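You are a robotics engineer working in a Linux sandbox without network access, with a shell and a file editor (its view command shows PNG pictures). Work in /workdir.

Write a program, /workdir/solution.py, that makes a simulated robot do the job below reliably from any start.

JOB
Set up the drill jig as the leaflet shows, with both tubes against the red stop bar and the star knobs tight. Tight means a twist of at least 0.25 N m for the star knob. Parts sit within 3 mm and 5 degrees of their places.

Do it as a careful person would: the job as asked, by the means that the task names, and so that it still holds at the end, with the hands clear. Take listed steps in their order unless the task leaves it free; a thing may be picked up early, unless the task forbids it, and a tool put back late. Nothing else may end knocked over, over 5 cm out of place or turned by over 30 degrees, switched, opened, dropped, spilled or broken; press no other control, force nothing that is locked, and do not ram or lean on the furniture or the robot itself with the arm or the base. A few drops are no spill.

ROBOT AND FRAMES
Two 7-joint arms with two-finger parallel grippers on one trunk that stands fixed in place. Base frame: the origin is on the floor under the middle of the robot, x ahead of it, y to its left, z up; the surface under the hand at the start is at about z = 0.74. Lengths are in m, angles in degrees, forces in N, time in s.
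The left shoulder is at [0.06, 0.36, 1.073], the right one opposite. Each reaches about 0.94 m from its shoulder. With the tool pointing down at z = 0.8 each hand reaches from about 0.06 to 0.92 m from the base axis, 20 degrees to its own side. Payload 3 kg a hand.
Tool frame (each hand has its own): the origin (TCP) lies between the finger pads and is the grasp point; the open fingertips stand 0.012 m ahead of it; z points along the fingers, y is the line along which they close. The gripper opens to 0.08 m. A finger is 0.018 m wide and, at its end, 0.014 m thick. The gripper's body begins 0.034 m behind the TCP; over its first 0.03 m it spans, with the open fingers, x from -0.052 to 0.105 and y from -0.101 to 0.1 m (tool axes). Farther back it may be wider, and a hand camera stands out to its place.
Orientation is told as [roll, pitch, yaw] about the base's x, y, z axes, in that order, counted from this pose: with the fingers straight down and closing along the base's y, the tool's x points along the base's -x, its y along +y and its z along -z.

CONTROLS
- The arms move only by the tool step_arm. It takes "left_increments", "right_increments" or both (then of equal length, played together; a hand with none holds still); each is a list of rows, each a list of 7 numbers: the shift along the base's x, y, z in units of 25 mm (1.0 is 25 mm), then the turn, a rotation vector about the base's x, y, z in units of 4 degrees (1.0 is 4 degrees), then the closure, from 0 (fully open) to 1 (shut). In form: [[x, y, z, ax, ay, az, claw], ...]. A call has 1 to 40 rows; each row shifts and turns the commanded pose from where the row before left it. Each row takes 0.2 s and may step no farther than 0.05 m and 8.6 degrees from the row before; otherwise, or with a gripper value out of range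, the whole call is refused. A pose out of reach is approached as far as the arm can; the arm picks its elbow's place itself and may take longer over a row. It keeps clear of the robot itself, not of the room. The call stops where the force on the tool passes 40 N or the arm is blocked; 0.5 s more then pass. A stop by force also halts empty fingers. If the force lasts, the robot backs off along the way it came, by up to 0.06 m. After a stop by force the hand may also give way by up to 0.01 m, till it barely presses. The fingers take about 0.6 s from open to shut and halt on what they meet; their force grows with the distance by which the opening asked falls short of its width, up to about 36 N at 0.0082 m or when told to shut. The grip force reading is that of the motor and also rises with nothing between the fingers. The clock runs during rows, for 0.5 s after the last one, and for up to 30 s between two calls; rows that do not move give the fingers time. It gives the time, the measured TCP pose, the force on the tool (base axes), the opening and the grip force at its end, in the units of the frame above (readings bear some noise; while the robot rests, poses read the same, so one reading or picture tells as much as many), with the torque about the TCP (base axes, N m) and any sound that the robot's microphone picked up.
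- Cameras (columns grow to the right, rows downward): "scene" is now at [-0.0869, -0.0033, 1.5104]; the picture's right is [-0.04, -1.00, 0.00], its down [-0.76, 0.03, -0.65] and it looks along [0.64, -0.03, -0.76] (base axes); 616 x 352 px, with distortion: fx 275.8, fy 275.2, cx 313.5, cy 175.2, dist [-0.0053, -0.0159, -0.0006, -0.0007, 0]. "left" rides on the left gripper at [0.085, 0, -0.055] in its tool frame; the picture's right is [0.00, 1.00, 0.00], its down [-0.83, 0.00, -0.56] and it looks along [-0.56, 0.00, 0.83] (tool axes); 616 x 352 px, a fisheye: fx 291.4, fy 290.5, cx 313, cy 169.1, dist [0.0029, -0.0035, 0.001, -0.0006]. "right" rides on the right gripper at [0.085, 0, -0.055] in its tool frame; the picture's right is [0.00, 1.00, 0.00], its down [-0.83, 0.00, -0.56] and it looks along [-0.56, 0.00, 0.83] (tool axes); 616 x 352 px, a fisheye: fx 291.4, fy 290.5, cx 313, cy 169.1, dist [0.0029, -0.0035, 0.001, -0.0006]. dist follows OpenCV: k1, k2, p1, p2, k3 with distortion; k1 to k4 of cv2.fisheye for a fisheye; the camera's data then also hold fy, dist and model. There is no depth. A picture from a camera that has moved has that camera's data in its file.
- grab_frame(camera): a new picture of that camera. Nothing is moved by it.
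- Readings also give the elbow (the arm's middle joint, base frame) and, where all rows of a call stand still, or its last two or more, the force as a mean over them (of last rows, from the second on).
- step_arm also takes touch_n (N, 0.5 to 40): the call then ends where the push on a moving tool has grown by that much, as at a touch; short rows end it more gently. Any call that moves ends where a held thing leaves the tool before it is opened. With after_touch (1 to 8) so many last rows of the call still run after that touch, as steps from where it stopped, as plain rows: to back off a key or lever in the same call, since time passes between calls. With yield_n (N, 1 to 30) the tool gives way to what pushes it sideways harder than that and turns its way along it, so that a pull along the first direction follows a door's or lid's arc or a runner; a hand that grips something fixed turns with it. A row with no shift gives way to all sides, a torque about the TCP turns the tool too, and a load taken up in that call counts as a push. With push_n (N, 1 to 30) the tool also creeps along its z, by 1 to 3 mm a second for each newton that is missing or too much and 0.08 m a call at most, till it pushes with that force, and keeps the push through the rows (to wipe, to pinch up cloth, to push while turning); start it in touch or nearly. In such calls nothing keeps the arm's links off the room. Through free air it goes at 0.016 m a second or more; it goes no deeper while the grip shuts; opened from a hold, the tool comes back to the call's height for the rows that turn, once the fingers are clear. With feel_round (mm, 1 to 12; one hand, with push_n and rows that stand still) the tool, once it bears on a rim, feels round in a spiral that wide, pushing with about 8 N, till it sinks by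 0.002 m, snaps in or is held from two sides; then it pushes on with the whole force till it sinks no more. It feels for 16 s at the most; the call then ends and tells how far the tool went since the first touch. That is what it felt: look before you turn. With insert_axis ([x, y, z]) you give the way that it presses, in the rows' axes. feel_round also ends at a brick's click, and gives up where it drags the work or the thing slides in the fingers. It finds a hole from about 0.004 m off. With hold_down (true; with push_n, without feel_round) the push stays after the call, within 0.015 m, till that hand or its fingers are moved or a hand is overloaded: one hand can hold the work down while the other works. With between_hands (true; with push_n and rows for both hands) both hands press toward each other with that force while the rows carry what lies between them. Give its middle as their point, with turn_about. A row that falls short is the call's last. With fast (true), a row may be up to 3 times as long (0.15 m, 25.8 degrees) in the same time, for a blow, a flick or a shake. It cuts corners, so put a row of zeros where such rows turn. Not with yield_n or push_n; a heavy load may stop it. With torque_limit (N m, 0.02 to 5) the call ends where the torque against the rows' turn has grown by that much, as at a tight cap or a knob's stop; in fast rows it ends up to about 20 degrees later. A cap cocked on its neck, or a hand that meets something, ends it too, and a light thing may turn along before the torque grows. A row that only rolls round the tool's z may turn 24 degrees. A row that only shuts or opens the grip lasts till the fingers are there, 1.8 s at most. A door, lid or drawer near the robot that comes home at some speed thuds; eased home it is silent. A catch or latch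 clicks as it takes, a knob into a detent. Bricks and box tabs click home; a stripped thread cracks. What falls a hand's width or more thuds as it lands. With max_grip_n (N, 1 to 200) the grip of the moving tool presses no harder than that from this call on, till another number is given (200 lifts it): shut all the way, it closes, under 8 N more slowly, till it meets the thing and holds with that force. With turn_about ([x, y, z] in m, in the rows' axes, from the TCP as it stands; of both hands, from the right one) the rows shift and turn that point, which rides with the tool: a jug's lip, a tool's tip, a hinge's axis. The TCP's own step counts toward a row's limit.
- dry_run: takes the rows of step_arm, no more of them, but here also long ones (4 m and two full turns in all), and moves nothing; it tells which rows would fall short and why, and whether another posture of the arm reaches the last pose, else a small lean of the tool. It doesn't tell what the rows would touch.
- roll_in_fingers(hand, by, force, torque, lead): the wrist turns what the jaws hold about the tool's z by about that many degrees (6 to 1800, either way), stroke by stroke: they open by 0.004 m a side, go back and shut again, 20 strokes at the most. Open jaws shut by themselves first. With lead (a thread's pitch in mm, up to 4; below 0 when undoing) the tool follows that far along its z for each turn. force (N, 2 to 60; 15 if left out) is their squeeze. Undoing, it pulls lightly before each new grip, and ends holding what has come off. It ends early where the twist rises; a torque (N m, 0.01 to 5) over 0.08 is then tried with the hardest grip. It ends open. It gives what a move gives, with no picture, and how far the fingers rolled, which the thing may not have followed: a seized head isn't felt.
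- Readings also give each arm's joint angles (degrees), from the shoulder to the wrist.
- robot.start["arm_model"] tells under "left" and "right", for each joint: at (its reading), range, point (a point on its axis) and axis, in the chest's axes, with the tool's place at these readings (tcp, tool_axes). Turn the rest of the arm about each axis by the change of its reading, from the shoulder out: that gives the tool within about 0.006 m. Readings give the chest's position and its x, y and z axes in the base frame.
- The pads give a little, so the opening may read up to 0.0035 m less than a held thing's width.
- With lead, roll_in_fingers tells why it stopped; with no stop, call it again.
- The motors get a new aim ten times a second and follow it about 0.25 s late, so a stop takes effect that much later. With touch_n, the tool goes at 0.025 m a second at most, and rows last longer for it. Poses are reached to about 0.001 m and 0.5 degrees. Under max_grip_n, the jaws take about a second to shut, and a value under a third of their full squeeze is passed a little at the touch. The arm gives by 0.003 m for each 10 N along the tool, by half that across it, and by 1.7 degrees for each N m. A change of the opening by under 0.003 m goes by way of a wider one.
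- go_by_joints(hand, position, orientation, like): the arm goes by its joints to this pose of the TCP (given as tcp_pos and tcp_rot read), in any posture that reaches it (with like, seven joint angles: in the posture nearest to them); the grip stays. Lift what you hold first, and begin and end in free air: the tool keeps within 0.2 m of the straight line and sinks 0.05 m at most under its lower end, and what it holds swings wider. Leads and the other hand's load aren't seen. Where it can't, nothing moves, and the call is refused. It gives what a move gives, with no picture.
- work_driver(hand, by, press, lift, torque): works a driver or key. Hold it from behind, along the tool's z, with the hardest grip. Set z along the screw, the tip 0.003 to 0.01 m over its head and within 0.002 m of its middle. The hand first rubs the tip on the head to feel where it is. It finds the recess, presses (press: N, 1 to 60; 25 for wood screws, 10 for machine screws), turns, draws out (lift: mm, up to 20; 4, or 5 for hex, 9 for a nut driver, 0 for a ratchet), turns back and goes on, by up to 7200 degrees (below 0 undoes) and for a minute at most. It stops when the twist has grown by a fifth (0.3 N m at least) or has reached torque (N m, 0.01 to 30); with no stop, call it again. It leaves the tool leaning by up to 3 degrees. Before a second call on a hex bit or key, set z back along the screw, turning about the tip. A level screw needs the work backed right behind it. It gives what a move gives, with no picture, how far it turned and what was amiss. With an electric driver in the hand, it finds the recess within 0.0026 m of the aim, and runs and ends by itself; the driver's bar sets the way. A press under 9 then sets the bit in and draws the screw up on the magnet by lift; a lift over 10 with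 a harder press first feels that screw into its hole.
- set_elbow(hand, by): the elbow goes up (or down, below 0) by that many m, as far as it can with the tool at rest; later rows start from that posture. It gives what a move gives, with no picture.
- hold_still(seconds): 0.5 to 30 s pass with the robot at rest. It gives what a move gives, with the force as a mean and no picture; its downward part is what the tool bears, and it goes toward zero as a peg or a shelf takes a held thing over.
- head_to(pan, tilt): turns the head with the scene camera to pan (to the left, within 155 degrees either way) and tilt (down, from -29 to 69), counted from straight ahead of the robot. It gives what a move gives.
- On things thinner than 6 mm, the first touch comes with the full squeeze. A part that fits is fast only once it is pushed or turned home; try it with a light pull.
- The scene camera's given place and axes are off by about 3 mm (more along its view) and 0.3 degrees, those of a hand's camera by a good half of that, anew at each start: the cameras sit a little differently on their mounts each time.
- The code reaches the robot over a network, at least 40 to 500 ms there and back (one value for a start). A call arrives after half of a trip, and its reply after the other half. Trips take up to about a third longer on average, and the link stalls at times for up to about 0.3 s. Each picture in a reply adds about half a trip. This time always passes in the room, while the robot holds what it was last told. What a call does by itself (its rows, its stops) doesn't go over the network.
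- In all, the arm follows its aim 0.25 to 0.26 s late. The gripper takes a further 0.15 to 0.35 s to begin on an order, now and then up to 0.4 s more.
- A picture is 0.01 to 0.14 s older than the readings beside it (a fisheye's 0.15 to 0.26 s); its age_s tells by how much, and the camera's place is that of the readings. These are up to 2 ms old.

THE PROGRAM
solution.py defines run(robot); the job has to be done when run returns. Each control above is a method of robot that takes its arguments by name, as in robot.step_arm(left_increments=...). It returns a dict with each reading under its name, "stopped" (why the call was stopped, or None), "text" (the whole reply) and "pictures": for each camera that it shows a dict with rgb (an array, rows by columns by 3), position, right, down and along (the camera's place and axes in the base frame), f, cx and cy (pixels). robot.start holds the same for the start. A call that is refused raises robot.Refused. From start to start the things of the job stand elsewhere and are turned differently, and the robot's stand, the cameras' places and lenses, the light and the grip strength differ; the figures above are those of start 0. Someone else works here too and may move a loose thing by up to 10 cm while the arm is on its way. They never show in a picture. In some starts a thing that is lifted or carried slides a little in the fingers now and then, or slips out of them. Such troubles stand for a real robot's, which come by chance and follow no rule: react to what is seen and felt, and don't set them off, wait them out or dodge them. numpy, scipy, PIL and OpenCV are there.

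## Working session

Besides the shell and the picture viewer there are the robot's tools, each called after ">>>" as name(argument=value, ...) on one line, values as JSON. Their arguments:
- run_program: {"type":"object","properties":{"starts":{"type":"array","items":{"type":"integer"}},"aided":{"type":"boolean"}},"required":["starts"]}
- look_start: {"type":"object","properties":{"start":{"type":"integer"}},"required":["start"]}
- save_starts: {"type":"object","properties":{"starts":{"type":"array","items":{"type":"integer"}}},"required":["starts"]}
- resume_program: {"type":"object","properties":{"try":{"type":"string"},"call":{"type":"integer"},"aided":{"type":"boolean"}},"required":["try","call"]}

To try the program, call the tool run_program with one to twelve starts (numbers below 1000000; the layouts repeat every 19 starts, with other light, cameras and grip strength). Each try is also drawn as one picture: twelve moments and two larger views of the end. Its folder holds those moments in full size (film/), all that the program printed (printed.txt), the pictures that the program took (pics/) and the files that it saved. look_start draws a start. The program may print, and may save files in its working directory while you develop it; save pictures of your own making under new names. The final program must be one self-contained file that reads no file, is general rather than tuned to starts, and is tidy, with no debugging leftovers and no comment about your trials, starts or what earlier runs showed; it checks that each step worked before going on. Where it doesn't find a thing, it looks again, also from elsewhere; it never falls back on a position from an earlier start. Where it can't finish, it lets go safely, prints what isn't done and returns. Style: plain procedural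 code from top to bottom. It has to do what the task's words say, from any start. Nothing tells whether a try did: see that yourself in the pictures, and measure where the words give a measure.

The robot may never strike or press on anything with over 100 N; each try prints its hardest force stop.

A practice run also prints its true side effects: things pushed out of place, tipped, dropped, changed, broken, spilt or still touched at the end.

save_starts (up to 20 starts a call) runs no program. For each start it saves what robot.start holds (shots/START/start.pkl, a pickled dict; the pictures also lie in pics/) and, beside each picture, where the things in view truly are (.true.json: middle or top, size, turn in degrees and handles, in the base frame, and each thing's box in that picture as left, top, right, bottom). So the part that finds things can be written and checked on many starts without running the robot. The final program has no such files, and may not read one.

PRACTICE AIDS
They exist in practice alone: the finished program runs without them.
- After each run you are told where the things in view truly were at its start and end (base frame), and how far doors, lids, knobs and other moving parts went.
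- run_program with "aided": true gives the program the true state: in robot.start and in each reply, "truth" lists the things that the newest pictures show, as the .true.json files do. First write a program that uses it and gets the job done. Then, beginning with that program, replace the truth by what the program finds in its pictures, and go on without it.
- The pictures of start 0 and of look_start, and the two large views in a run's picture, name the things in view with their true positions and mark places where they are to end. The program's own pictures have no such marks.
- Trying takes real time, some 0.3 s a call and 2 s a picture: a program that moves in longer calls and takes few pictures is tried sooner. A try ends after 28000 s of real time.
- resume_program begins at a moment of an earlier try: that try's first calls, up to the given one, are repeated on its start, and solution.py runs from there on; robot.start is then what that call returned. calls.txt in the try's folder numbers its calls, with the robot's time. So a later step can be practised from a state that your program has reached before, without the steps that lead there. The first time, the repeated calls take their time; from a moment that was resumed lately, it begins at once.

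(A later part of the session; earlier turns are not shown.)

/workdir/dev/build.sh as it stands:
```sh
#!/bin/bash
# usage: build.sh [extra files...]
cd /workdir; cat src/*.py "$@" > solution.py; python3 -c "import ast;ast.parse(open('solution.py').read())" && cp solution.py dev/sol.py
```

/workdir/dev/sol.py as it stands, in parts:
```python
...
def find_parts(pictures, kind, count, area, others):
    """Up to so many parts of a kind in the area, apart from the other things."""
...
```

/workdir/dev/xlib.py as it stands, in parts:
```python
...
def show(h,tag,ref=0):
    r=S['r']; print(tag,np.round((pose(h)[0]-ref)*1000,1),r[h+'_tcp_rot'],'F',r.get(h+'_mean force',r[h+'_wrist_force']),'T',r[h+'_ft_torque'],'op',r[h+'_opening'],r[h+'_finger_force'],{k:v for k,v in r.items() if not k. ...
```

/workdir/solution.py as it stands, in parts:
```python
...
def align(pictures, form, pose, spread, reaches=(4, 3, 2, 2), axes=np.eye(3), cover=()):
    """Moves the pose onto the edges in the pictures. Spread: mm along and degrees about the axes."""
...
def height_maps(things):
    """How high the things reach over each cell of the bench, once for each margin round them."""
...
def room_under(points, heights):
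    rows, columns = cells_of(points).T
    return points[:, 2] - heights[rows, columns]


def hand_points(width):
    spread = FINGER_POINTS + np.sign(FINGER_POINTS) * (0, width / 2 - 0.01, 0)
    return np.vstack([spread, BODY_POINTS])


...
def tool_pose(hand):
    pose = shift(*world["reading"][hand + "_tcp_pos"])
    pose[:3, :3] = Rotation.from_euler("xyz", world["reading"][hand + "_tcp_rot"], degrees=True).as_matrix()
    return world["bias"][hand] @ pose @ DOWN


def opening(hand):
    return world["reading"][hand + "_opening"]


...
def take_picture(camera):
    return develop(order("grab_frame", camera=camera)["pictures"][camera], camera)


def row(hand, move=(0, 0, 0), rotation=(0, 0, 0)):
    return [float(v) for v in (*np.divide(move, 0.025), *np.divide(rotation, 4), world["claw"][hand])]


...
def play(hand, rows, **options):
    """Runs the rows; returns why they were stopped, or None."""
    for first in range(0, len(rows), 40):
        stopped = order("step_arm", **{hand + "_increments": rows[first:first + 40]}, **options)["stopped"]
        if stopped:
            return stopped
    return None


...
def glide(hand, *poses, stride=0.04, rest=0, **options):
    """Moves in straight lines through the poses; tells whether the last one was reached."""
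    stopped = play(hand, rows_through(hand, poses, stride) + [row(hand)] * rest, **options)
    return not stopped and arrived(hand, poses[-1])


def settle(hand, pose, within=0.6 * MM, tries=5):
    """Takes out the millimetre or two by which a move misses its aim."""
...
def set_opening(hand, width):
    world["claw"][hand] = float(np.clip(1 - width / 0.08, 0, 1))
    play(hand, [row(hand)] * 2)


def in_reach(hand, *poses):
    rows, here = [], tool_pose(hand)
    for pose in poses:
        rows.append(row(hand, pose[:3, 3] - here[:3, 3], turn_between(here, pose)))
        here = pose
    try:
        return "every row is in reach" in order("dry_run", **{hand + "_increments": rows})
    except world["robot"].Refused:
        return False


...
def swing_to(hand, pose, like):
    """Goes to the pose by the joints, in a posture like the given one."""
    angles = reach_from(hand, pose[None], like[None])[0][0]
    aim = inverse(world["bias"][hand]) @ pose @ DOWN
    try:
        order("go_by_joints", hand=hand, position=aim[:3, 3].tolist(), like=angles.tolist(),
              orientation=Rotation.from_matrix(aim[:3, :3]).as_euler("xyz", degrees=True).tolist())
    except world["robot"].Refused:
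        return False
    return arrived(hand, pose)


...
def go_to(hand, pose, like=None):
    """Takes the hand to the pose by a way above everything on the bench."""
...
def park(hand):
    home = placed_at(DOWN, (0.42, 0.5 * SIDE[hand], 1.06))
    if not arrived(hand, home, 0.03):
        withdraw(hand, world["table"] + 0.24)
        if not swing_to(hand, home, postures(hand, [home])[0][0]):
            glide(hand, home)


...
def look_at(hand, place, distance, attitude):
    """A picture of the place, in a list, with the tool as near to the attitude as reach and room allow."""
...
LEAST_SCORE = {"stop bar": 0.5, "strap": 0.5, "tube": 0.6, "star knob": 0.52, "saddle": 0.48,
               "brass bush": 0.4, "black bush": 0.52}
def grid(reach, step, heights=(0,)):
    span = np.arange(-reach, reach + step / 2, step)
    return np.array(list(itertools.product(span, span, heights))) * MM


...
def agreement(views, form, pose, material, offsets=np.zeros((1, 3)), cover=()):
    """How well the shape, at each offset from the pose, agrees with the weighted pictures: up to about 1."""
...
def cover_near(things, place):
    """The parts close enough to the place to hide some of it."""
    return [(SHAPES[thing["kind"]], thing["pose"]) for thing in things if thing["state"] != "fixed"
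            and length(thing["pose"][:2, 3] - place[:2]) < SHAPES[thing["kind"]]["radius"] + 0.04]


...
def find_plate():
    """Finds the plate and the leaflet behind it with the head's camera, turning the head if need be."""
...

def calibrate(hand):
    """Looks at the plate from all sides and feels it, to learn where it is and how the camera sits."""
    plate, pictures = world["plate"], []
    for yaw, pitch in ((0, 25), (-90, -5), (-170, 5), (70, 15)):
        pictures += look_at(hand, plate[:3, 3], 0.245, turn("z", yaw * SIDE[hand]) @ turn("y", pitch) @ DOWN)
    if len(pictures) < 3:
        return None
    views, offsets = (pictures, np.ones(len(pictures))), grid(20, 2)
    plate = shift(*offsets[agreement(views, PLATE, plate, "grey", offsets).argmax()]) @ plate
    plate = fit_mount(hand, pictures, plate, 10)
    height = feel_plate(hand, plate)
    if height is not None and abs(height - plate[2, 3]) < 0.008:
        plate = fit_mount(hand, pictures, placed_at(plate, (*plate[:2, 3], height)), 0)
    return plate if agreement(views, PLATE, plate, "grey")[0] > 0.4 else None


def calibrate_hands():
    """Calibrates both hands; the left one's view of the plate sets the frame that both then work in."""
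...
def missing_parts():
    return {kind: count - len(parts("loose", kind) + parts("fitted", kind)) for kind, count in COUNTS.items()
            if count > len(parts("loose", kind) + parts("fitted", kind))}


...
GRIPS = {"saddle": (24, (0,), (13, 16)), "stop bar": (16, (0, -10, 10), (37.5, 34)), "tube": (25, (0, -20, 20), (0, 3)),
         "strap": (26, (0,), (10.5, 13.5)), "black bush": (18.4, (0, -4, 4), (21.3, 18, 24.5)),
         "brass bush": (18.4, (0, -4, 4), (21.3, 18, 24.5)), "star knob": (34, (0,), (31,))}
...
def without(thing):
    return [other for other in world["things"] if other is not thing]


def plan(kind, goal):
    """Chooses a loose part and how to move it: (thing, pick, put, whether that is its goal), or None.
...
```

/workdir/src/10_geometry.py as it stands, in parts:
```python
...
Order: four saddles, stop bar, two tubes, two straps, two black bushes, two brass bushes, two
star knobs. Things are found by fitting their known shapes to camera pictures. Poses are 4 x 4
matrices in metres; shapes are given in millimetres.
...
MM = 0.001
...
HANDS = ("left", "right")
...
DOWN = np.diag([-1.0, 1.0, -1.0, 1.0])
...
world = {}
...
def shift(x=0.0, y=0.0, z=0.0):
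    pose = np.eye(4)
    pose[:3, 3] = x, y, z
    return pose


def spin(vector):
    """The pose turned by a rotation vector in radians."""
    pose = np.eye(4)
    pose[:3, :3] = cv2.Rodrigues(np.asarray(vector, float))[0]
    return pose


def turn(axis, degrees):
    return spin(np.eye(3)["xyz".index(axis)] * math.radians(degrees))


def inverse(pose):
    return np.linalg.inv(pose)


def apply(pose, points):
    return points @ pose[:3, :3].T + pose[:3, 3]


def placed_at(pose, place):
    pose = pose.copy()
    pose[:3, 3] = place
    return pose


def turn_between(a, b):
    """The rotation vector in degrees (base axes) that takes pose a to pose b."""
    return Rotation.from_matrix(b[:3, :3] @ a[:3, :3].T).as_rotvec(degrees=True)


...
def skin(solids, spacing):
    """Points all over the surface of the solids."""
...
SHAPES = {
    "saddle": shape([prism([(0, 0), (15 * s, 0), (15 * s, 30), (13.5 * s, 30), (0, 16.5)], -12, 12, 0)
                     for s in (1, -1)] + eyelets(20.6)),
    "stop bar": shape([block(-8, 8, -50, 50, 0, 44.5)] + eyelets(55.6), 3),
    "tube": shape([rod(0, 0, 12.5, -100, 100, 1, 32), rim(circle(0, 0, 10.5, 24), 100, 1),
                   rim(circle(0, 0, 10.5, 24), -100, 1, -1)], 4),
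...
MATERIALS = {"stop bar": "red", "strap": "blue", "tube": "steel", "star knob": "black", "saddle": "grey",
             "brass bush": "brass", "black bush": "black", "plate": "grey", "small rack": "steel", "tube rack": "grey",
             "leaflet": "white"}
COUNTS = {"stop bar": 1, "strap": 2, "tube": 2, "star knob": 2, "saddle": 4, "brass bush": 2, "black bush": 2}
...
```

View /workdir/my/a.png

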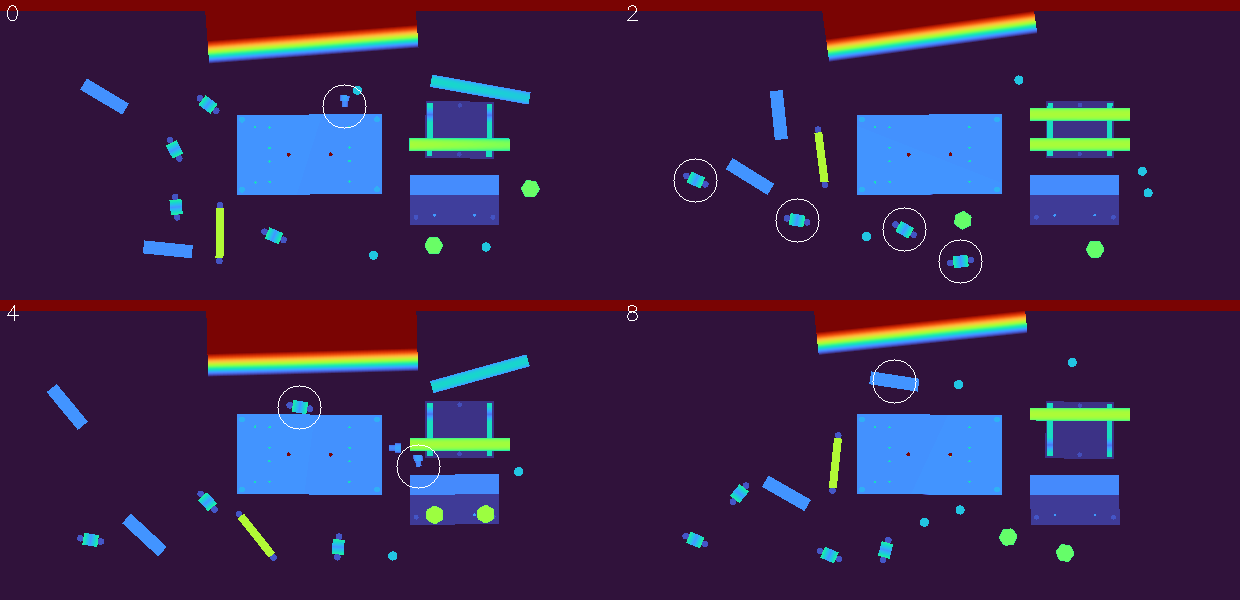

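View /workdir/my/b.png

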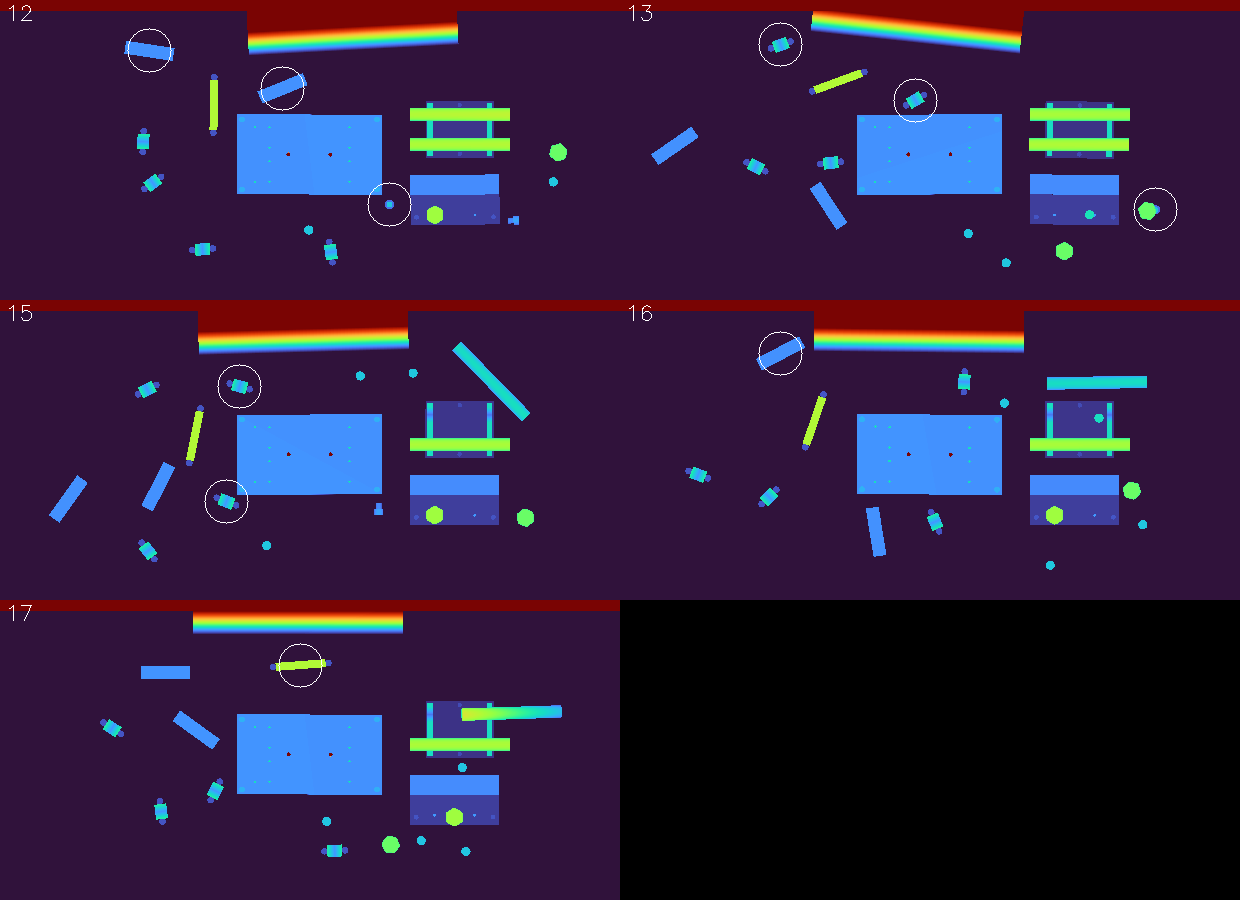

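```bash
cd /workdir && cat > src/60_handle.py <<'EOF'
# ---------------------------------------------------------------------------- picking up and carrying

LOOK_FROM = {"tube": 0.24, "strap": 0.17, "stop bar": 0.17}
PART_POINTS = {kind: skin(SHAPES[kind]["solids"], 5) for kind in COUNTS}


def middle_of(kind, pose):
    return apply(pose, SHAPES[kind]["middle"])


def best_fit(pictures, kind, poses, offsets, spread, axes=np.eye(3), cover=()):
    """The pose that fits the pictures best, beginning from each of the poses at each offset; and its score."""
    form, material, views = SHAPES[kind], MATERIALS[kind], (pictures, np.ones(len(pictures)))
    scores = np.array([agreement(views, form, pose, material, offsets, cover) for pose in poses])
    i, j = np.unravel_index(scores.argmax(), scores.shape)
    pose = align(pictures, form, shift(*offsets[j]) @ poses[i], spread, (4, 3, 2, 2), axes, cover)
    return pose, agreement(views, form, pose, material, cover=cover)[0]


def refit(pictures, thing):
    """The pose of a part fitted afresh to close pictures, at the height where it was; and its score."""
    kind, pose = thing["kind"], thing["pose"]
    centre = middle_of(kind, pose)
    yaws = (0,) if "bush" in kind and abs(pose[2, 2]) > 0.7 else (0, -5, 5, -10, 10)
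    poses = [shift(*centre) @ turn("z", yaw) @ shift(*-centre) @ pose for yaw in yaws]
    return best_fit(pictures, kind, poses, grid(4, 1), (3, 3, 0, 0, 0, max(yaws) / 2),
                    cover=cover_near(without(thing), centre))


def seen_in_hand(picture, kind, held, reach):
    """The pose in the tool frame at which the hand's camera sees the held part, up to so many mm off; and its score."""
    tool = tool_pose(picture["camera"])
    poses = [tool @ turn("y", pitch) @ held for pitch in np.linspace(-2 * reach, 2 * reach, 5)]
    offsets = grid(reach, 1)[:, (0, 2, 1)] @ tool[:3, :3].T
    pose, score = best_fit([picture], kind, poses, offsets, (3, 0.5, 3, 0.5, 5, 0.5), tool[:3, :3])
    return inverse(tool) @ pose, score


def holding(hand, kind):
    return -4 * MM < opening(hand) - GRIPS[kind][0] * MM < 2.5 * MM


def lower(hand, pose, force):
    """Goes straight to a pose until the force is felt; tells whether it got there without."""
    return glide(hand, pose, stride=4 * MM, touch_n=force)


def let_go(hand, width):
    set_opening(hand, width)
    glide(hand, shift(z=0.06) @ tool_pose(hand))


def pick_up(thing, pick):
    """Looks at the part from close by and grips it. Returns its pose in the tool frame, or None."""
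    hand, kind = pick["hand"], thing["kind"]
    set_opening(hand, 0.08)
    pictures = look_at(hand, middle_of(kind, thing["pose"]), LOOK_FROM.get(kind, 0.15), pick["tool"])
    if not pictures:
        return None
    pose, score = refit(pictures, thing)
    if score < LEAST_SCORE[kind]:
        return None
    tool = pose @ inverse(thing["pose"]) @ pick["tool"]
    thing["pose"] = pose
    above = shift(z=0.05) @ tool
    world["claw"][hand] = 1 - pick["width"] / 0.08
    if not glide(hand, placed_at(tool, (*tool[:2, 3], max(above[2, 3], tool_pose(hand)[2, 3]))), above, rest=3):
        return None
    settle(hand, above)
    if not lower(hand, tool, 5):
        let_go(hand, pick["width"])
        return None
    settle(hand, tool)
    miss = apply(inverse(tool_pose(hand)), tool[:3, 3])
    set_opening(hand, 0)
    if not holding(hand, kind):
        let_go(hand, pick["width"])
        return None
    return shift(miss[0], 0, miss[2]) @ inverse(pick["grasp"])


def carry(hand, kind, held, pose, like):
    """Takes the held part to the tool pose, a little above the things on the way."""
    here = tool_pose(hand)
    load = np.vstack([hand_points(opening(hand)), apply(held, PART_POINTS[kind])])
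    straight = np.linspace(0, 1, 25)
    for extra, bow in itertools.product((0, -1, 1), (0, 0.1, 0.2)):
        twist = Rotation.from_matrix(pose[:3, :3] @ here[:3, :3].T)
        yaw = 2 * math.degrees(math.atan2(*twist.as_quat(canonical=True)[2:]))
        lean = turn_between(here, turn("z", -yaw) @ pose)
        way = [placed_at(turn("z", s * (yaw + 360 * extra)) @ spin(np.radians(s * lean)) @ here,
                         here[:3, 3] + s * (pose[:3, 3] - here[:3, 3]) - (4 * bow * s * (1 - s), 0, 0)) for s in straight]
        needed = []
        for step in way:
            points = apply(step, load)
            needed.append(step[2, 3] + max(0.012 - room_under(points, world["maps"][-1]).min(),
                                           world["table"] + 0.05 - points[:, 2].min()))
        needed = np.maximum.reduce([needed, needed[:1] + needed[:-1], needed[1:] + needed[-1:]])
        heights = np.minimum(np.maximum.accumulate(needed), np.maximum.accumulate(needed[::-1])[::-1])
        way = [placed_at(step, (*step[:2, 3], z)) for step, z in zip(way, heights)] + [pose]
        if abs(yaw + 360 * extra) < 330 and heights.max() < world["table"] + 0.2 and in_reach(hand, *way):
            return glide(hand, *way, rest=3)
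    return go_to(hand, pose, like)


# ---------------------------------------------------------------------------- putting in place

ENTRY = {"saddle": 0.011, "stop bar": 0.011, "tube": 0.009, "strap": 0.0273, "black bush": 0.0115,
         "brass bush": 0.0115, "star knob": 0.0113}


def wrist_force(hand):
    return np.array(world["reading"][hand + "_wrist_force"])


def press_home(hand, tool, depth):
    """Lowers the held part into its seat, where the tool has that pose; tells whether it got there."""
    above = shift(z=depth + 3 * MM) @ tool
    for feel in ({}, {"feel_round": 4}):
        glide(hand, above, stride=0.01, rest=2)
        settle(hand, above)
        lower(hand, shift(z=-3 * MM) @ tool, 6)
        if tool_pose(hand)[2, 3] - tool[2, 3] > 1.5 * MM:
            play(hand, [row(hand)] * 8, push_n=15, insert_axis=[0, 0, -1], **feel)
        if tool_pose(hand)[2, 3] - tool[2, 3] < 2 * MM:
            return True
    return False


def slide_to_bar(hand, tool):
    """Lays the held tube in its saddles short of the stop bar, and slides it up to the bar."""
    toward = world["plate"][:3, 1]
    short = shift(*(-4 * MM * toward)) @ tool
    above = shift(z=0.012) @ short
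    glide(hand, above, stride=0.01, rest=2)
    settle(hand, above)
    lower(hand, shift(z=-3 * MM) @ short, 3)
    if tool_pose(hand)[2, 3] - tool[2, 3] > 3 * MM:
        return False
    play(hand, [row(hand, (0, 0, 1 * MM))] + [row(hand)] * 2)
    return bool(play(hand, [row(hand, toward * MM)] * 12, touch_n=5))


def screw_on(hand, tool):
    """Sets the held knob on its stud and turns it until it is tight."""
    above = shift(z=ENTRY["star knob"] + 4 * MM) @ tool
    glide(hand, above, stride=0.01, rest=2)
    settle(hand, above)
    lower(hand, shift(z=3 * MM) @ tool, 4)
    for _ in range(4):
        reply = order("roll_in_fingers", hand=hand, by=1800, lead=1.25, torque=0.45, force=20)
        if reply["stopped"]:
            break
    return True


def move_part(thing, pick, put, to_goal):
    """Moves a loose part as planned; tells whether it was then seen to be in place."""
    hand, kind = pick["hand"], thing["kind"]
    held = pick_up(thing, pick)
    if held is None:
        return False
    at_first, _ = seen_in_hand(take_picture(hand), kind, held, 2)
    world["maps"] = height_maps(without(thing))
    goal = put["part"]
    if not carry(hand, kind, held, shift(z=ENTRY[kind] + 0.02) @ goal @ inverse(held), put["angles"]):
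        return False
    picture = take_picture(hand)
    now, score = seen_in_hand(picture, kind, at_first, 6)
    tool = goal @ inverse(held)
    if kind == "tube":
        done = slide_to_bar(hand, tool)
    elif kind == "star knob":
        done = screw_on(hand, tool)
    else:
        done = press_home(hand, tool, ENTRY[kind])
    let_go(hand, put["width"])
    thing.update(pose=goal, state="fitted" if to_goal else "loose")
    world["maps"] = height_maps(world["things"])
    set_opening(hand, 0.08)
    pose, score = refit([take_picture(hand)], thing)
    return done


EOF
cat > src/70_job.py <<'EOF'
# ---------------------------------------------------------------------------- the job

# The leaflet's steps: the part, and its place on the plate (x, y, z in mm, and its turn).
STEPS = ([("saddle", x, y, 0, 90) for x in (34, -34) for y in (80, -80)] + [("stop bar", 0, 108.5, 0, 90)]
         + [("tube", x, 0, 34.2, 0) for x in (34, -34)] + [("strap", 0, y, 42.7, 90) for y in (42, -42)]
         + [(kind, x, y, 47.2, 0) for kind, y in (("black bush", 42), ("brass bush", -42)) for x in (34, -34)]
         + [("star knob", 0, y, 58.7, 0) for y in (42, -42)])


def get_ready(robot):
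    cameras = HANDS + ("scene",)
    world.update(robot=robot, reading=robot.start, arms=robot.start["arm_model"],
                 chest=np.array(robot.start["chest position"]), claw={hand: 0.0 for hand in HANDS},
                 bias={camera: np.eye(4) for camera in cameras}, mount={camera: np.eye(4) for camera in cameras},
                 wood={}, table=0.74, plate=shift(1, 0, 0.756), things=[], failures=[])
    world["maps"] = height_maps([])
    for hand in HANDS:
        park(hand)
    if not find_plate():
        return False
    world["maps"] = height_maps(world["things"])
    if not calibrate_hands():
        return False
    take_stock()
    return True


def do_step(kind, x, y, z, yaw):
    goal = world["plate"] @ shift(x * MM, y * MM, z * MM) @ turn("z", yaw)
    for _ in range(3):
        move = plan(kind, goal)
        if move is None:
            return False
        if not move_part(*move):
            return False
        if move[3]:
            return True
    return False


def run(robot):
    if not get_ready(robot):
        print("Nothing is done: the plate was not found.")
        return
    for step in STEPS:
        if not do_step(*step):
            print("Not done:", step)
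            break
    for hand in HANDS:
        park(hand)
EOF
cat > dev/trace.py <<'EOF'


# ======================================================================== development trace
import pickle, time
_T = {"calls": 0, "pics": 0, "depth": 0}
def _f(v):
    if isinstance(v, np.ndarray) and v.shape == (4, 4):
        return "P" + str(np.round(v[:3, 3] * 1000, 1).tolist()) + str(np.round(Rotation.from_matrix(v[:3, :3]).as_euler("xyz", degrees=True), 1).tolist())
    if isinstance(v, np.ndarray): return str(np.round(v, 4).tolist()) if v.size < 10 else "arr"
    if isinstance(v, (float, np.floating)): return "%.4g" % v
    if isinstance(v, dict):
        if "rgb" in v: return "pic"
        if "kind" in v: return v["kind"] + ":" + v["state"] + _f(v["pose"])
        if "hand" in v: return "{%s c%.1f w%.0f %s}" % (v["hand"], v["cost"], v["width"] * 1000, _f(v["tool"] @ DOWN))
        return "dict"
    if isinstance(v, (list, tuple)): return "(" + ", ".join(_f(x) for x in v[:6]) + ")"
    return str(v)
def _say(*a):
    print("  " * _T["depth"] + "[%d %.0fs]" % (_T["calls"], world.get("reading", {}).get("t", 0)), *a)
def _rel(hand):
    t = inverse(world["plate"]) @ tool_pose(hand) @ DOWN; r = world["reading"]
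    return _f(t) + " F" + str(r[hand + "_wrist_force"]) + " T" + str(r[hand + "_ft_torque"]) + " op%.1f g%.0f" % (r[hand + "_opening"] * 1000, r[hand + "_finger_force"])
_order = order
def order(control, **a):
    _T["calls"] += 1
    try:
        r = _order(control, **a)
    except world["robot"].Refused as e:
        _say("REFUSED", control, str(e)[:200]); raise
    hand = a.get("hand") or ("left" if "left_increments" in a else "right")
    extra = {k: v for k, v in a.items() if not k.endswith("increments")}
    if control == "grab_frame":
        _T["pics"] += 1
    elif control == "dry_run":
        if "every row is in reach" not in r["text"]: _say("dry_run:", r["text"][:200].replace("\n", " "))
    elif r.get("stopped") or (control == "step_arm" and extra) or control == "roll_in_fingers":
        more = {k: v for k, v in r.items() if not k.startswith(("left", "right", "chest", "head", "pictures", "text", "truth", "stopped")) and k != "t"}
        _say(control, extra if control != "go_by_joints" else "", _rel(hand), "STOP " + r["stopped"][:110] if r.get("stopped") else "", more or "")
    elif any("sound" in k or "heard" in k for k in r):
        _say("SOUND", {k: v for k, v in r.items() if "sound" in k or "heard" in k})
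    return r
def _trace(name, show_args=True, quiet=False):
    inner = globals()[name]
    def outer(*a, **k):
        t = time.process_time()
        if not quiet: _say(name, _f(a) if show_args else "")
        _T["depth"] += 1
        try: r = inner(*a, **k)
        finally: _T["depth"] -= 1
        _say(name, _f(a) if quiet and show_args else "", "->", _f(r), "cpu%.1f" % (time.process_time() - t))
        return r
    globals()[name] = outer
for _n in "find_plate calibrate feel_plate take_stock pick_up carry press_home slide_to_bar screw_on do_step".split():
    if _n in globals(): _trace(_n, _n in ("do_step", "calibrate"))
for _n in "plan fit_mount".split(): _trace(_n, False, True)
_refit = refit
def refit(pictures, thing):
    pose, score = _refit(pictures, thing)
    _say("refit", thing["kind"], thing["state"], "moved", np.round((pose[:3, 3] - thing["pose"][:3, 3]) * 1000, 1), np.round(turn_between(thing["pose"], pose), 1), "score %.2f" % score, _f(pose))
    return pose, score
_seen = seen_in_hand
def seen_in_hand(picture, kind, held, reach):
    pose, score = _seen(picture, kind, held, reach)
    _say("in hand", kind, "moved", np.round((middle_of(kind, pose) - middle_of(kind, held)) * 1000, 1), np.round(turn_between(held, pose), 1), "score %.2f" % score, _rel(picture["camera"]))
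    return pose, score
_stock = take_stock
def take_stock(*a):
    _stock(*a)
    for th in world["things"]: _say("   ", _f(th))
    _say("missing", missing_parts())
_step = do_step
def do_step(*a):
    n = STEPS.index(a)
    pickle.dump({k: v for k, v in world.items() if k not in ("robot", "reading", "maps")}, open("world_%02d_call%d.pkl" % (n, _T["calls"]), "wb"))
    return _step(*a)
EOF
dev/build.sh dev/trace.py && sed -i 's/"plate": "grey", "small rack"/"plate": "grey", "small rack"/' src/10_geometry.py && wc solution.py
```

```text
 1536  9465 73158 solution.py
```

>>> run_program(starts=[7])

```text
start 7: the program ran to its end; ended at 164 s after 100 calls; force stops 0; side effects: none; picture: runs/013_start7/film.png
truly, at the start (base frame, m): tube saddle middle [0.429, 0.266, 0.755], turned -30.0 degrees; tube saddle middle [0.695, 0.113, 0.755], turned -156.0 degrees; tube saddle middle [0.576, 0.339, 0.755], turned 24.0 degrees; tube saddle middle [0.462, 0.431, 0.755], turned -47.0 degrees; stop bar middle [0.657, 0.295, 0.762], turned 170.0 degrees; undrilled tube middle [0.59, -0.25, 0.77], turned -90.0 degrees; undrilled tube middle [0.744, -0.278, 0.755], turned -13.0 degrees; clamp strap middle [0.479, 0.537, 0.748], turned -48.0 degrees; drill bush middle [0.367, -0.156, 0.751], turned 78.0 degrees; drill bush middle [0.434, 0.015, 0.751], turned 21.0 degrees; clamp strap middle [0.399, 0.1, 0.748], turned -125.0 degrees; drill bush middle [0.435, -0.053, 0.751], turned -30.0 degrees; drill bush middle [0.51, -0.395, 0.751], turned 110.0 degrees; star knob middle [0.449, -0.2, 0.763], turned -90.0 degrees; star knob middle [0.463, -0.316, 0.763], turned -58.0 degrees; leaflet middle [0.881, 0.086, 0.873], turned -86.0 degrees
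truly, at the end (base frame, m): tube saddle middle [0.429, 0.266, 0.755], turned -30.0 degrees; tube saddle middle [0.684, 0.026, 0.755], turned -172.0 degrees; tube saddle middle [0.576, 0.339, 0.755], turned 24.0 degrees; tube saddle middle [0.462, 0.431, 0.755], turned -47.0 degrees; stop bar middle [0.657, 0.295, 0.762], turned 170.0 degrees; undrilled tube middle [0.59, -0.25, 0.77], turned -90.0 degrees; undrilled tube middle [0.744, -0.278, 0.755], turned -13.0 degrees; clamp strap middle [0.479, 0.537, 0.748], turned -48.0 degrees; drill bush middle [0.367, -0.156, 0.751], turned 78.0 degrees; drill bush middle [0.434, 0.015, 0.751], turned 21.0 degrees; clamp strap middle [0.399, 0.1, 0.748], turned -125.0 degrees; drill bush middle [0.435, -0.053, 0.751], turned -30.0 degrees; drill bush middle [0.51, -0.395, 0.751], turned 110.0 degrees; star knob middle [0.449, -0.2, 0.763], turned -90.0 degrees; star knob middle [0.463, -0.316, 0.763], turned -58.0 degrees
.0][-0.0, -0.0, 0.1] cpu0.1
[25 43s] calibrate  -> P[570.2, 51.5, 756.0][-0.0, -0.0, 0.1] cpu0.6
[25 43s] calibrate (right)
  [42 72s] fit_mount  -> P[570.2, 49.3, 753.5][-0.1, -0.0, 0.3] cpu0.1
  [42 72s] feel_plate 
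    [47 81s] step_arm {'touch_n': 4} P[-44.7, -2.6, 12.4][-0.1, -0.1, 0.2] F[0.0, -0.6, -0.4] T[-0.02, 0.05, 0.02] op0.1 g34 STOP stopped in row 7 (right hand): the force on the tool changed by as much as was asked; the commanded pose now l 
  [49 84s] feel_plate  -> 0.7561 cpu0.0
  [49 84s] fit_mount  -> P[570.4, 49.2, 756.1][-0.1, -0.1, 0.3] cpu0.1
[49 84s] calibrate  -> P[570.4, 49.2, 756.1][-0.1, -0.1, 0.3] cpu0.6
[49 84s] take_stock 
[94 139s] take_stock  -> None cpu16.5
[94 139s]     plate:fixedP[570.2, 51.5, 756.0][-0.0, -0.0, 0.1]
[94 139s]     leaflet:fixedP[791.7, 92.6, 740.0][-0.0, 0.0, 6.2]
[94 139s]     small rack:fixedP[480.5, -239.0, 740.0][-0.0, -0.0, 0.3]
[94 139s]     tube rack:fixedP[620.4, -248.9, 740.0][-0.0, -0.0, 0.2]
[94 139s]     stop bar:looseP[657.3, 296.1, 740.0][0.0, 0.0, 169.9]
[94 139s]     strap:looseP[399.7, 100.9, 740.0][0.0, 0.0, 55.6]
[94 139s]     strap:looseP[478.5, 537.7, 740.0][0.0, -0.0, 132.0]
[94 139s]     tube:looseP[744.5, -277.0, 756.5][1.0, 0.0, 76.7]
[94 139s]     tube:looseP[590.6, -248.8, 771.6][0.1, 0.0, 0.2]
[94 139s]     star knob:looseP[449.8, -199.1, 745.0][-0.0, -0.0, 30.7]
[94 139s]     star knob:looseP[463.8, -315.0, 745.0][0.0, -0.0, 2.0]
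[94 139s]     saddle:looseP[694.7, 114.8, 740.0][-0.0, -0.0, 24.3]
[94 139s]     saddle:looseP[429.8, 265.9, 740.0][-0.0, -0.0, 149.1]
[94 139s]     saddle:looseP[576.6, 339.9, 740.0][0.0, 0.0, 23.3]
[94 139s]     saddle:looseP[462.4, 431.5, 740.0][0.0, -0.0, 132.6]
[94 139s]     brass bush:looseP[511.3, -394.0, 740.0][-0.0, -0.0, 0.1]
[94 139s]     brass bush:looseP[434.8, -52.2, 740.0][0.0, 0.0, 1.1]
[94 139s]     black bush:looseP[367.3, -155.6, 740.0][-0.0, -0.0, -0.9]
[94 139s]     black bush:looseP[434.0, 15.7, 740.0][-0.0, 0.0, 1.5]
[94 139s] missing {}
[94 139s] do_step (saddle, 34, 80, 0, 90)
  [94 139s] plan  -> (saddle:looseP[694.7, 114.8, 740.0][-0.0, -0.0, 24.3], {left c0.3 w38 P[694.7, 114.8, 757.5][0.0, -0.0, -65.7]}, {left c0.0 w31 P[604.0, 131.6, 773.4][0.0, 0.0, -179.9]}, True) cpu0.0
  [94 139s] pick_up 
    [98 159s] refit saddle loose moved [-0.1 -3.5  0. ] [-0.   0.  -0.3] score 0.01 P[694.7, 111.3, 740.0][-0.0, 0.0, 23.9]
  [98 159s] pick_up  -> None cpu0.1
[98 159s] do_step  -> False cpu0.1
Not done: ('saddle', 34, 80, 0, 90)
```

```bash
cd /workdir && python3 - <<'EOF'
import re
p='src/40_setup.py'; s=open(p).read()
s=s.rstrip('\n')+'''


def find_again(thing, place):
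    """Looks for a part that isn't where it was thought to be: round the place, and then all over."""
    world["things"] = without(thing)
    world["maps"] = height_maps(world["things"])
    hand = "left" if place[1] > 0 else "right"
    place = np.r_[min(place[0], world["plate"][0, 3] + 0.17), place[1], world["table"]]
    set_opening(hand, 0.08)
    pictures = [picture for yaw in (35, -35) for picture in
                look_at(hand, place, 0.28, turn("z", yaw) @ turn("y", 25) @ DOWN)]
    if pictures:
        area = place[:2] - 0.2, place[:2] + 0.2
        world["things"] += find_parts(pictures, thing["kind"], 1, area, world["things"])
    if thing["kind"] in missing_parts():
        take_stock()


'''
open(p,'w').write(s)
p='src/70_job.py'; s=open(p).read()
s=s.replace('''        if not move_part(*move):
            return False
        if move[3]:
            return True
''','''        if not move_part(*move):
            find_again(move[0], move[0]["pose"][:3, 3])
        elif move[3]:
            return True
''')
open(p,'w').write(s)
EOF
sed -i 's/"find_plate calibrate feel_plate take_stock/"find_plate find_again calibrate feel_plate take_stock/' dev/trace.py; dev/build.sh dev/trace.py
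```

```text
(no output)
```

>>> run_program(starts=[7])

```text
start 7: the program ran to its end; ended at 579 s after 387 calls; force stops 0; side effects: none; picture: runs/014_start7/film.png
truly, at the start (base frame, m): tube saddle middle [0.429, 0.266, 0.755], turned -30.0 degrees; tube saddle middle [0.695, 0.113, 0.755], turned -156.0 degrees; tube saddle middle [0.576, 0.339, 0.755], turned 24.0 degrees; tube saddle middle [0.462, 0.431, 0.755], turned -47.0 degrees; stop bar middle [0.657, 0.295, 0.762], turned 170.0 degrees; undrilled tube middle [0.59, -0.25, 0.77], turned -90.0 degrees; undrilled tube middle [0.744, -0.278, 0.755], turned -13.0 degrees; clamp strap middle [0.479, 0.537, 0.748], turned -48.0 degrees; drill bush middle [0.367, -0.156, 0.751], turned 78.0 degrees; drill bush middle [0.434, 0.015, 0.751], turned 21.0 degrees; clamp strap middle [0.399, 0.1, 0.748], turned -125.0 degrees; drill bush middle [0.435, -0.053, 0.751], turned -30.0 degrees; drill bush middle [0.51, -0.395, 0.751], turned 110.0 degrees; star knob middle [0.449, -0.2, 0.763], turned -90.0 degrees; star knob middle [0.463, -0.316, 0.763], turned -58.0 degrees; leaflet middle [0.881, 0.086, 0.873], turned -86.0 degrees
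truly, at the end (base frame, m): tube saddle middle [0.604, -0.03, 0.771], turned -90.0 degrees; tube saddle middle [0.604, 0.13, 0.771], turned 90.0 degrees; tube saddle middle [0.536, -0.03, 0.771], turned -90.0 degrees; tube saddle middle [0.536, 0.13, 0.771], turned 90.0 degrees; stop bar middle [0.57, 0.16, 0.779], turned 90.0 degrees; undrilled tube middle [0.536, 0.048, 0.791], turned -90.0 degrees; undrilled tube middle [0.604, 0.052, 0.79], turned 90.0 degrees; clamp strap middle [0.479, 0.537, 0.748], turned -48.0 degrees; drill bush middle [0.367, -0.156, 0.751], turned 78.0 degrees; drill bush middle [0.434, 0.015, 0.751], turned 21.0 degrees; clamp strap middle [0.399, 0.1, 0.748], turned -125.0 degrees; drill bush middle [0.435, -0.053, 0.751], turned -30.0 degrees; drill bush middle [0.51, -0.395, 0.751], turned 110.0 degrees; star knob middle [0.449, -0.2, 0.763], turned -90.0 degrees; star knob middle [0.463, -0.316, 0.763], turned -58.0 degrees
0, 4.2][-180.0, 0.0, -90.0] cpu0.1
  [276 416s] in hand tube moved [ 1.  -0.1 -0.1] [ 0.   0.4 -0. ] score 0.43 P[19.3, -301.5, 19.3][0.0, -0.1, 90.1] F[-1.7, 0.8, -1.0] T[-0.11, -0.01, -0.18] op24.2 g44
  [276 416s] carry 
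  [278 422s] carry  -> True cpu0.0
  [279 422s] in hand tube moved [-2.1 -0.4  3.6] [-0.   0.1 -0.2] score 0.48 P[-35.3, 0.8, 67.8][0.0, -0.1, 90.2] F[-0.3, -0.3, -2.0] T[0.0, 0.01, 0.04] op24.2 g44
  [279 422s] slide_to_bar 
    [282 426s] step_arm {'touch_n': 3} P[-33.8, -3.6, 41.9][0.0, -0.1, 90.0] F[-0.1, -1.1, -3.4] T[0.01, -0.03, 0.04] op24.2 g44 STOP stopped in row 4 (right hand): the force on the tool changed by as much as was asked; the commanded pose now l 
  [282 426s] slide_to_bar  -> False cpu0.0
  [286 430s] refit tube fitted moved [0.2 1.  0. ] [-0.  0.  0.] score 0.82 P[536.4, 52.3, 790.2][-0.0, 0.0, 0.2]
  [286 430s] find_again 
    [296 444s] take_stock 
    [385 564s] take_stock  -> None cpu23.0
    [385 564s]     plate:fixedP[570.2, 51.4, 756.0][-0.0, -0.0, 0.1]
    [385 564s]     leaflet:fixedP[794.0, 85.0, 740.0][-0.0, 0.0, 6.8]
    [385 564s]     small rack:fixedP[480.5, -239.0, 740.0][-0.0, 0.0, 0.3]
    [385 564s]     tube rack:fixedP[620.5, -249.0, 740.0][-0.0, -0.0, 0.2]
    [385 564s]     stop bar:fittedP[570.0, 159.9, 755.9][-0.0, 0.0, 90.1]
    [385 564s]     tube:fittedP[604.2, 51.5, 790.2][-0.0, 0.0, 0.1]
    [385 564s]     saddle:fittedP[604.0, 131.5, 756.0][-0.0, 0.0, 90.1]
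    [385 564s]     saddle:fittedP[604.4, -28.5, 756.1][0.0, -0.0, -89.9]
    [385 564s]     saddle:fittedP[536.0, 131.3, 755.9][-0.0, 0.0, 90.1]
    [385 564s]     saddle:fittedP[536.4, -28.7, 756.0][-0.0, 0.0, 90.1]
    [385 564s]     strap:looseP[399.8, 100.9, 740.0][0.0, 0.0, 55.6]
    [385 564s]     strap:looseP[478.5, 537.9, 740.0][0.0, -0.0, 131.8]
    [385 564s]     tube:looseP[783.7, 186.4, 760.7][0.1, -0.0, 4.5]
    [385 564s]     star knob:looseP[463.8, -314.7, 745.0][-0.0, -0.0, 2.3]
    [385 564s]     star knob:looseP[449.2, -198.1, 745.0][-0.0, -0.0, 30.2]
    [385 564s]     brass bush:looseP[511.0, -393.8, 740.0][-0.0, -0.0, 0.8]
    [385 564s]     brass bush:looseP[434.4, -52.1, 740.0][0.0, 0.0, 1.1]
    [385 564s]     black bush:looseP[434.2, 15.9, 740.0][0.0, -0.0, 1.6]
    [385 564s]     black bush:looseP[367.6, -155.1, 740.0][-0.0, -0.0, -0.8]
    [385 564s] missing {}
  [385 564s] find_again  -> None cpu24.5
  [385 564s] plan  -> None cpu0.9
[385 564s] do_step  -> False cpu25.7
Not done: ('tube', -34, 0, 34.2, 0)
```

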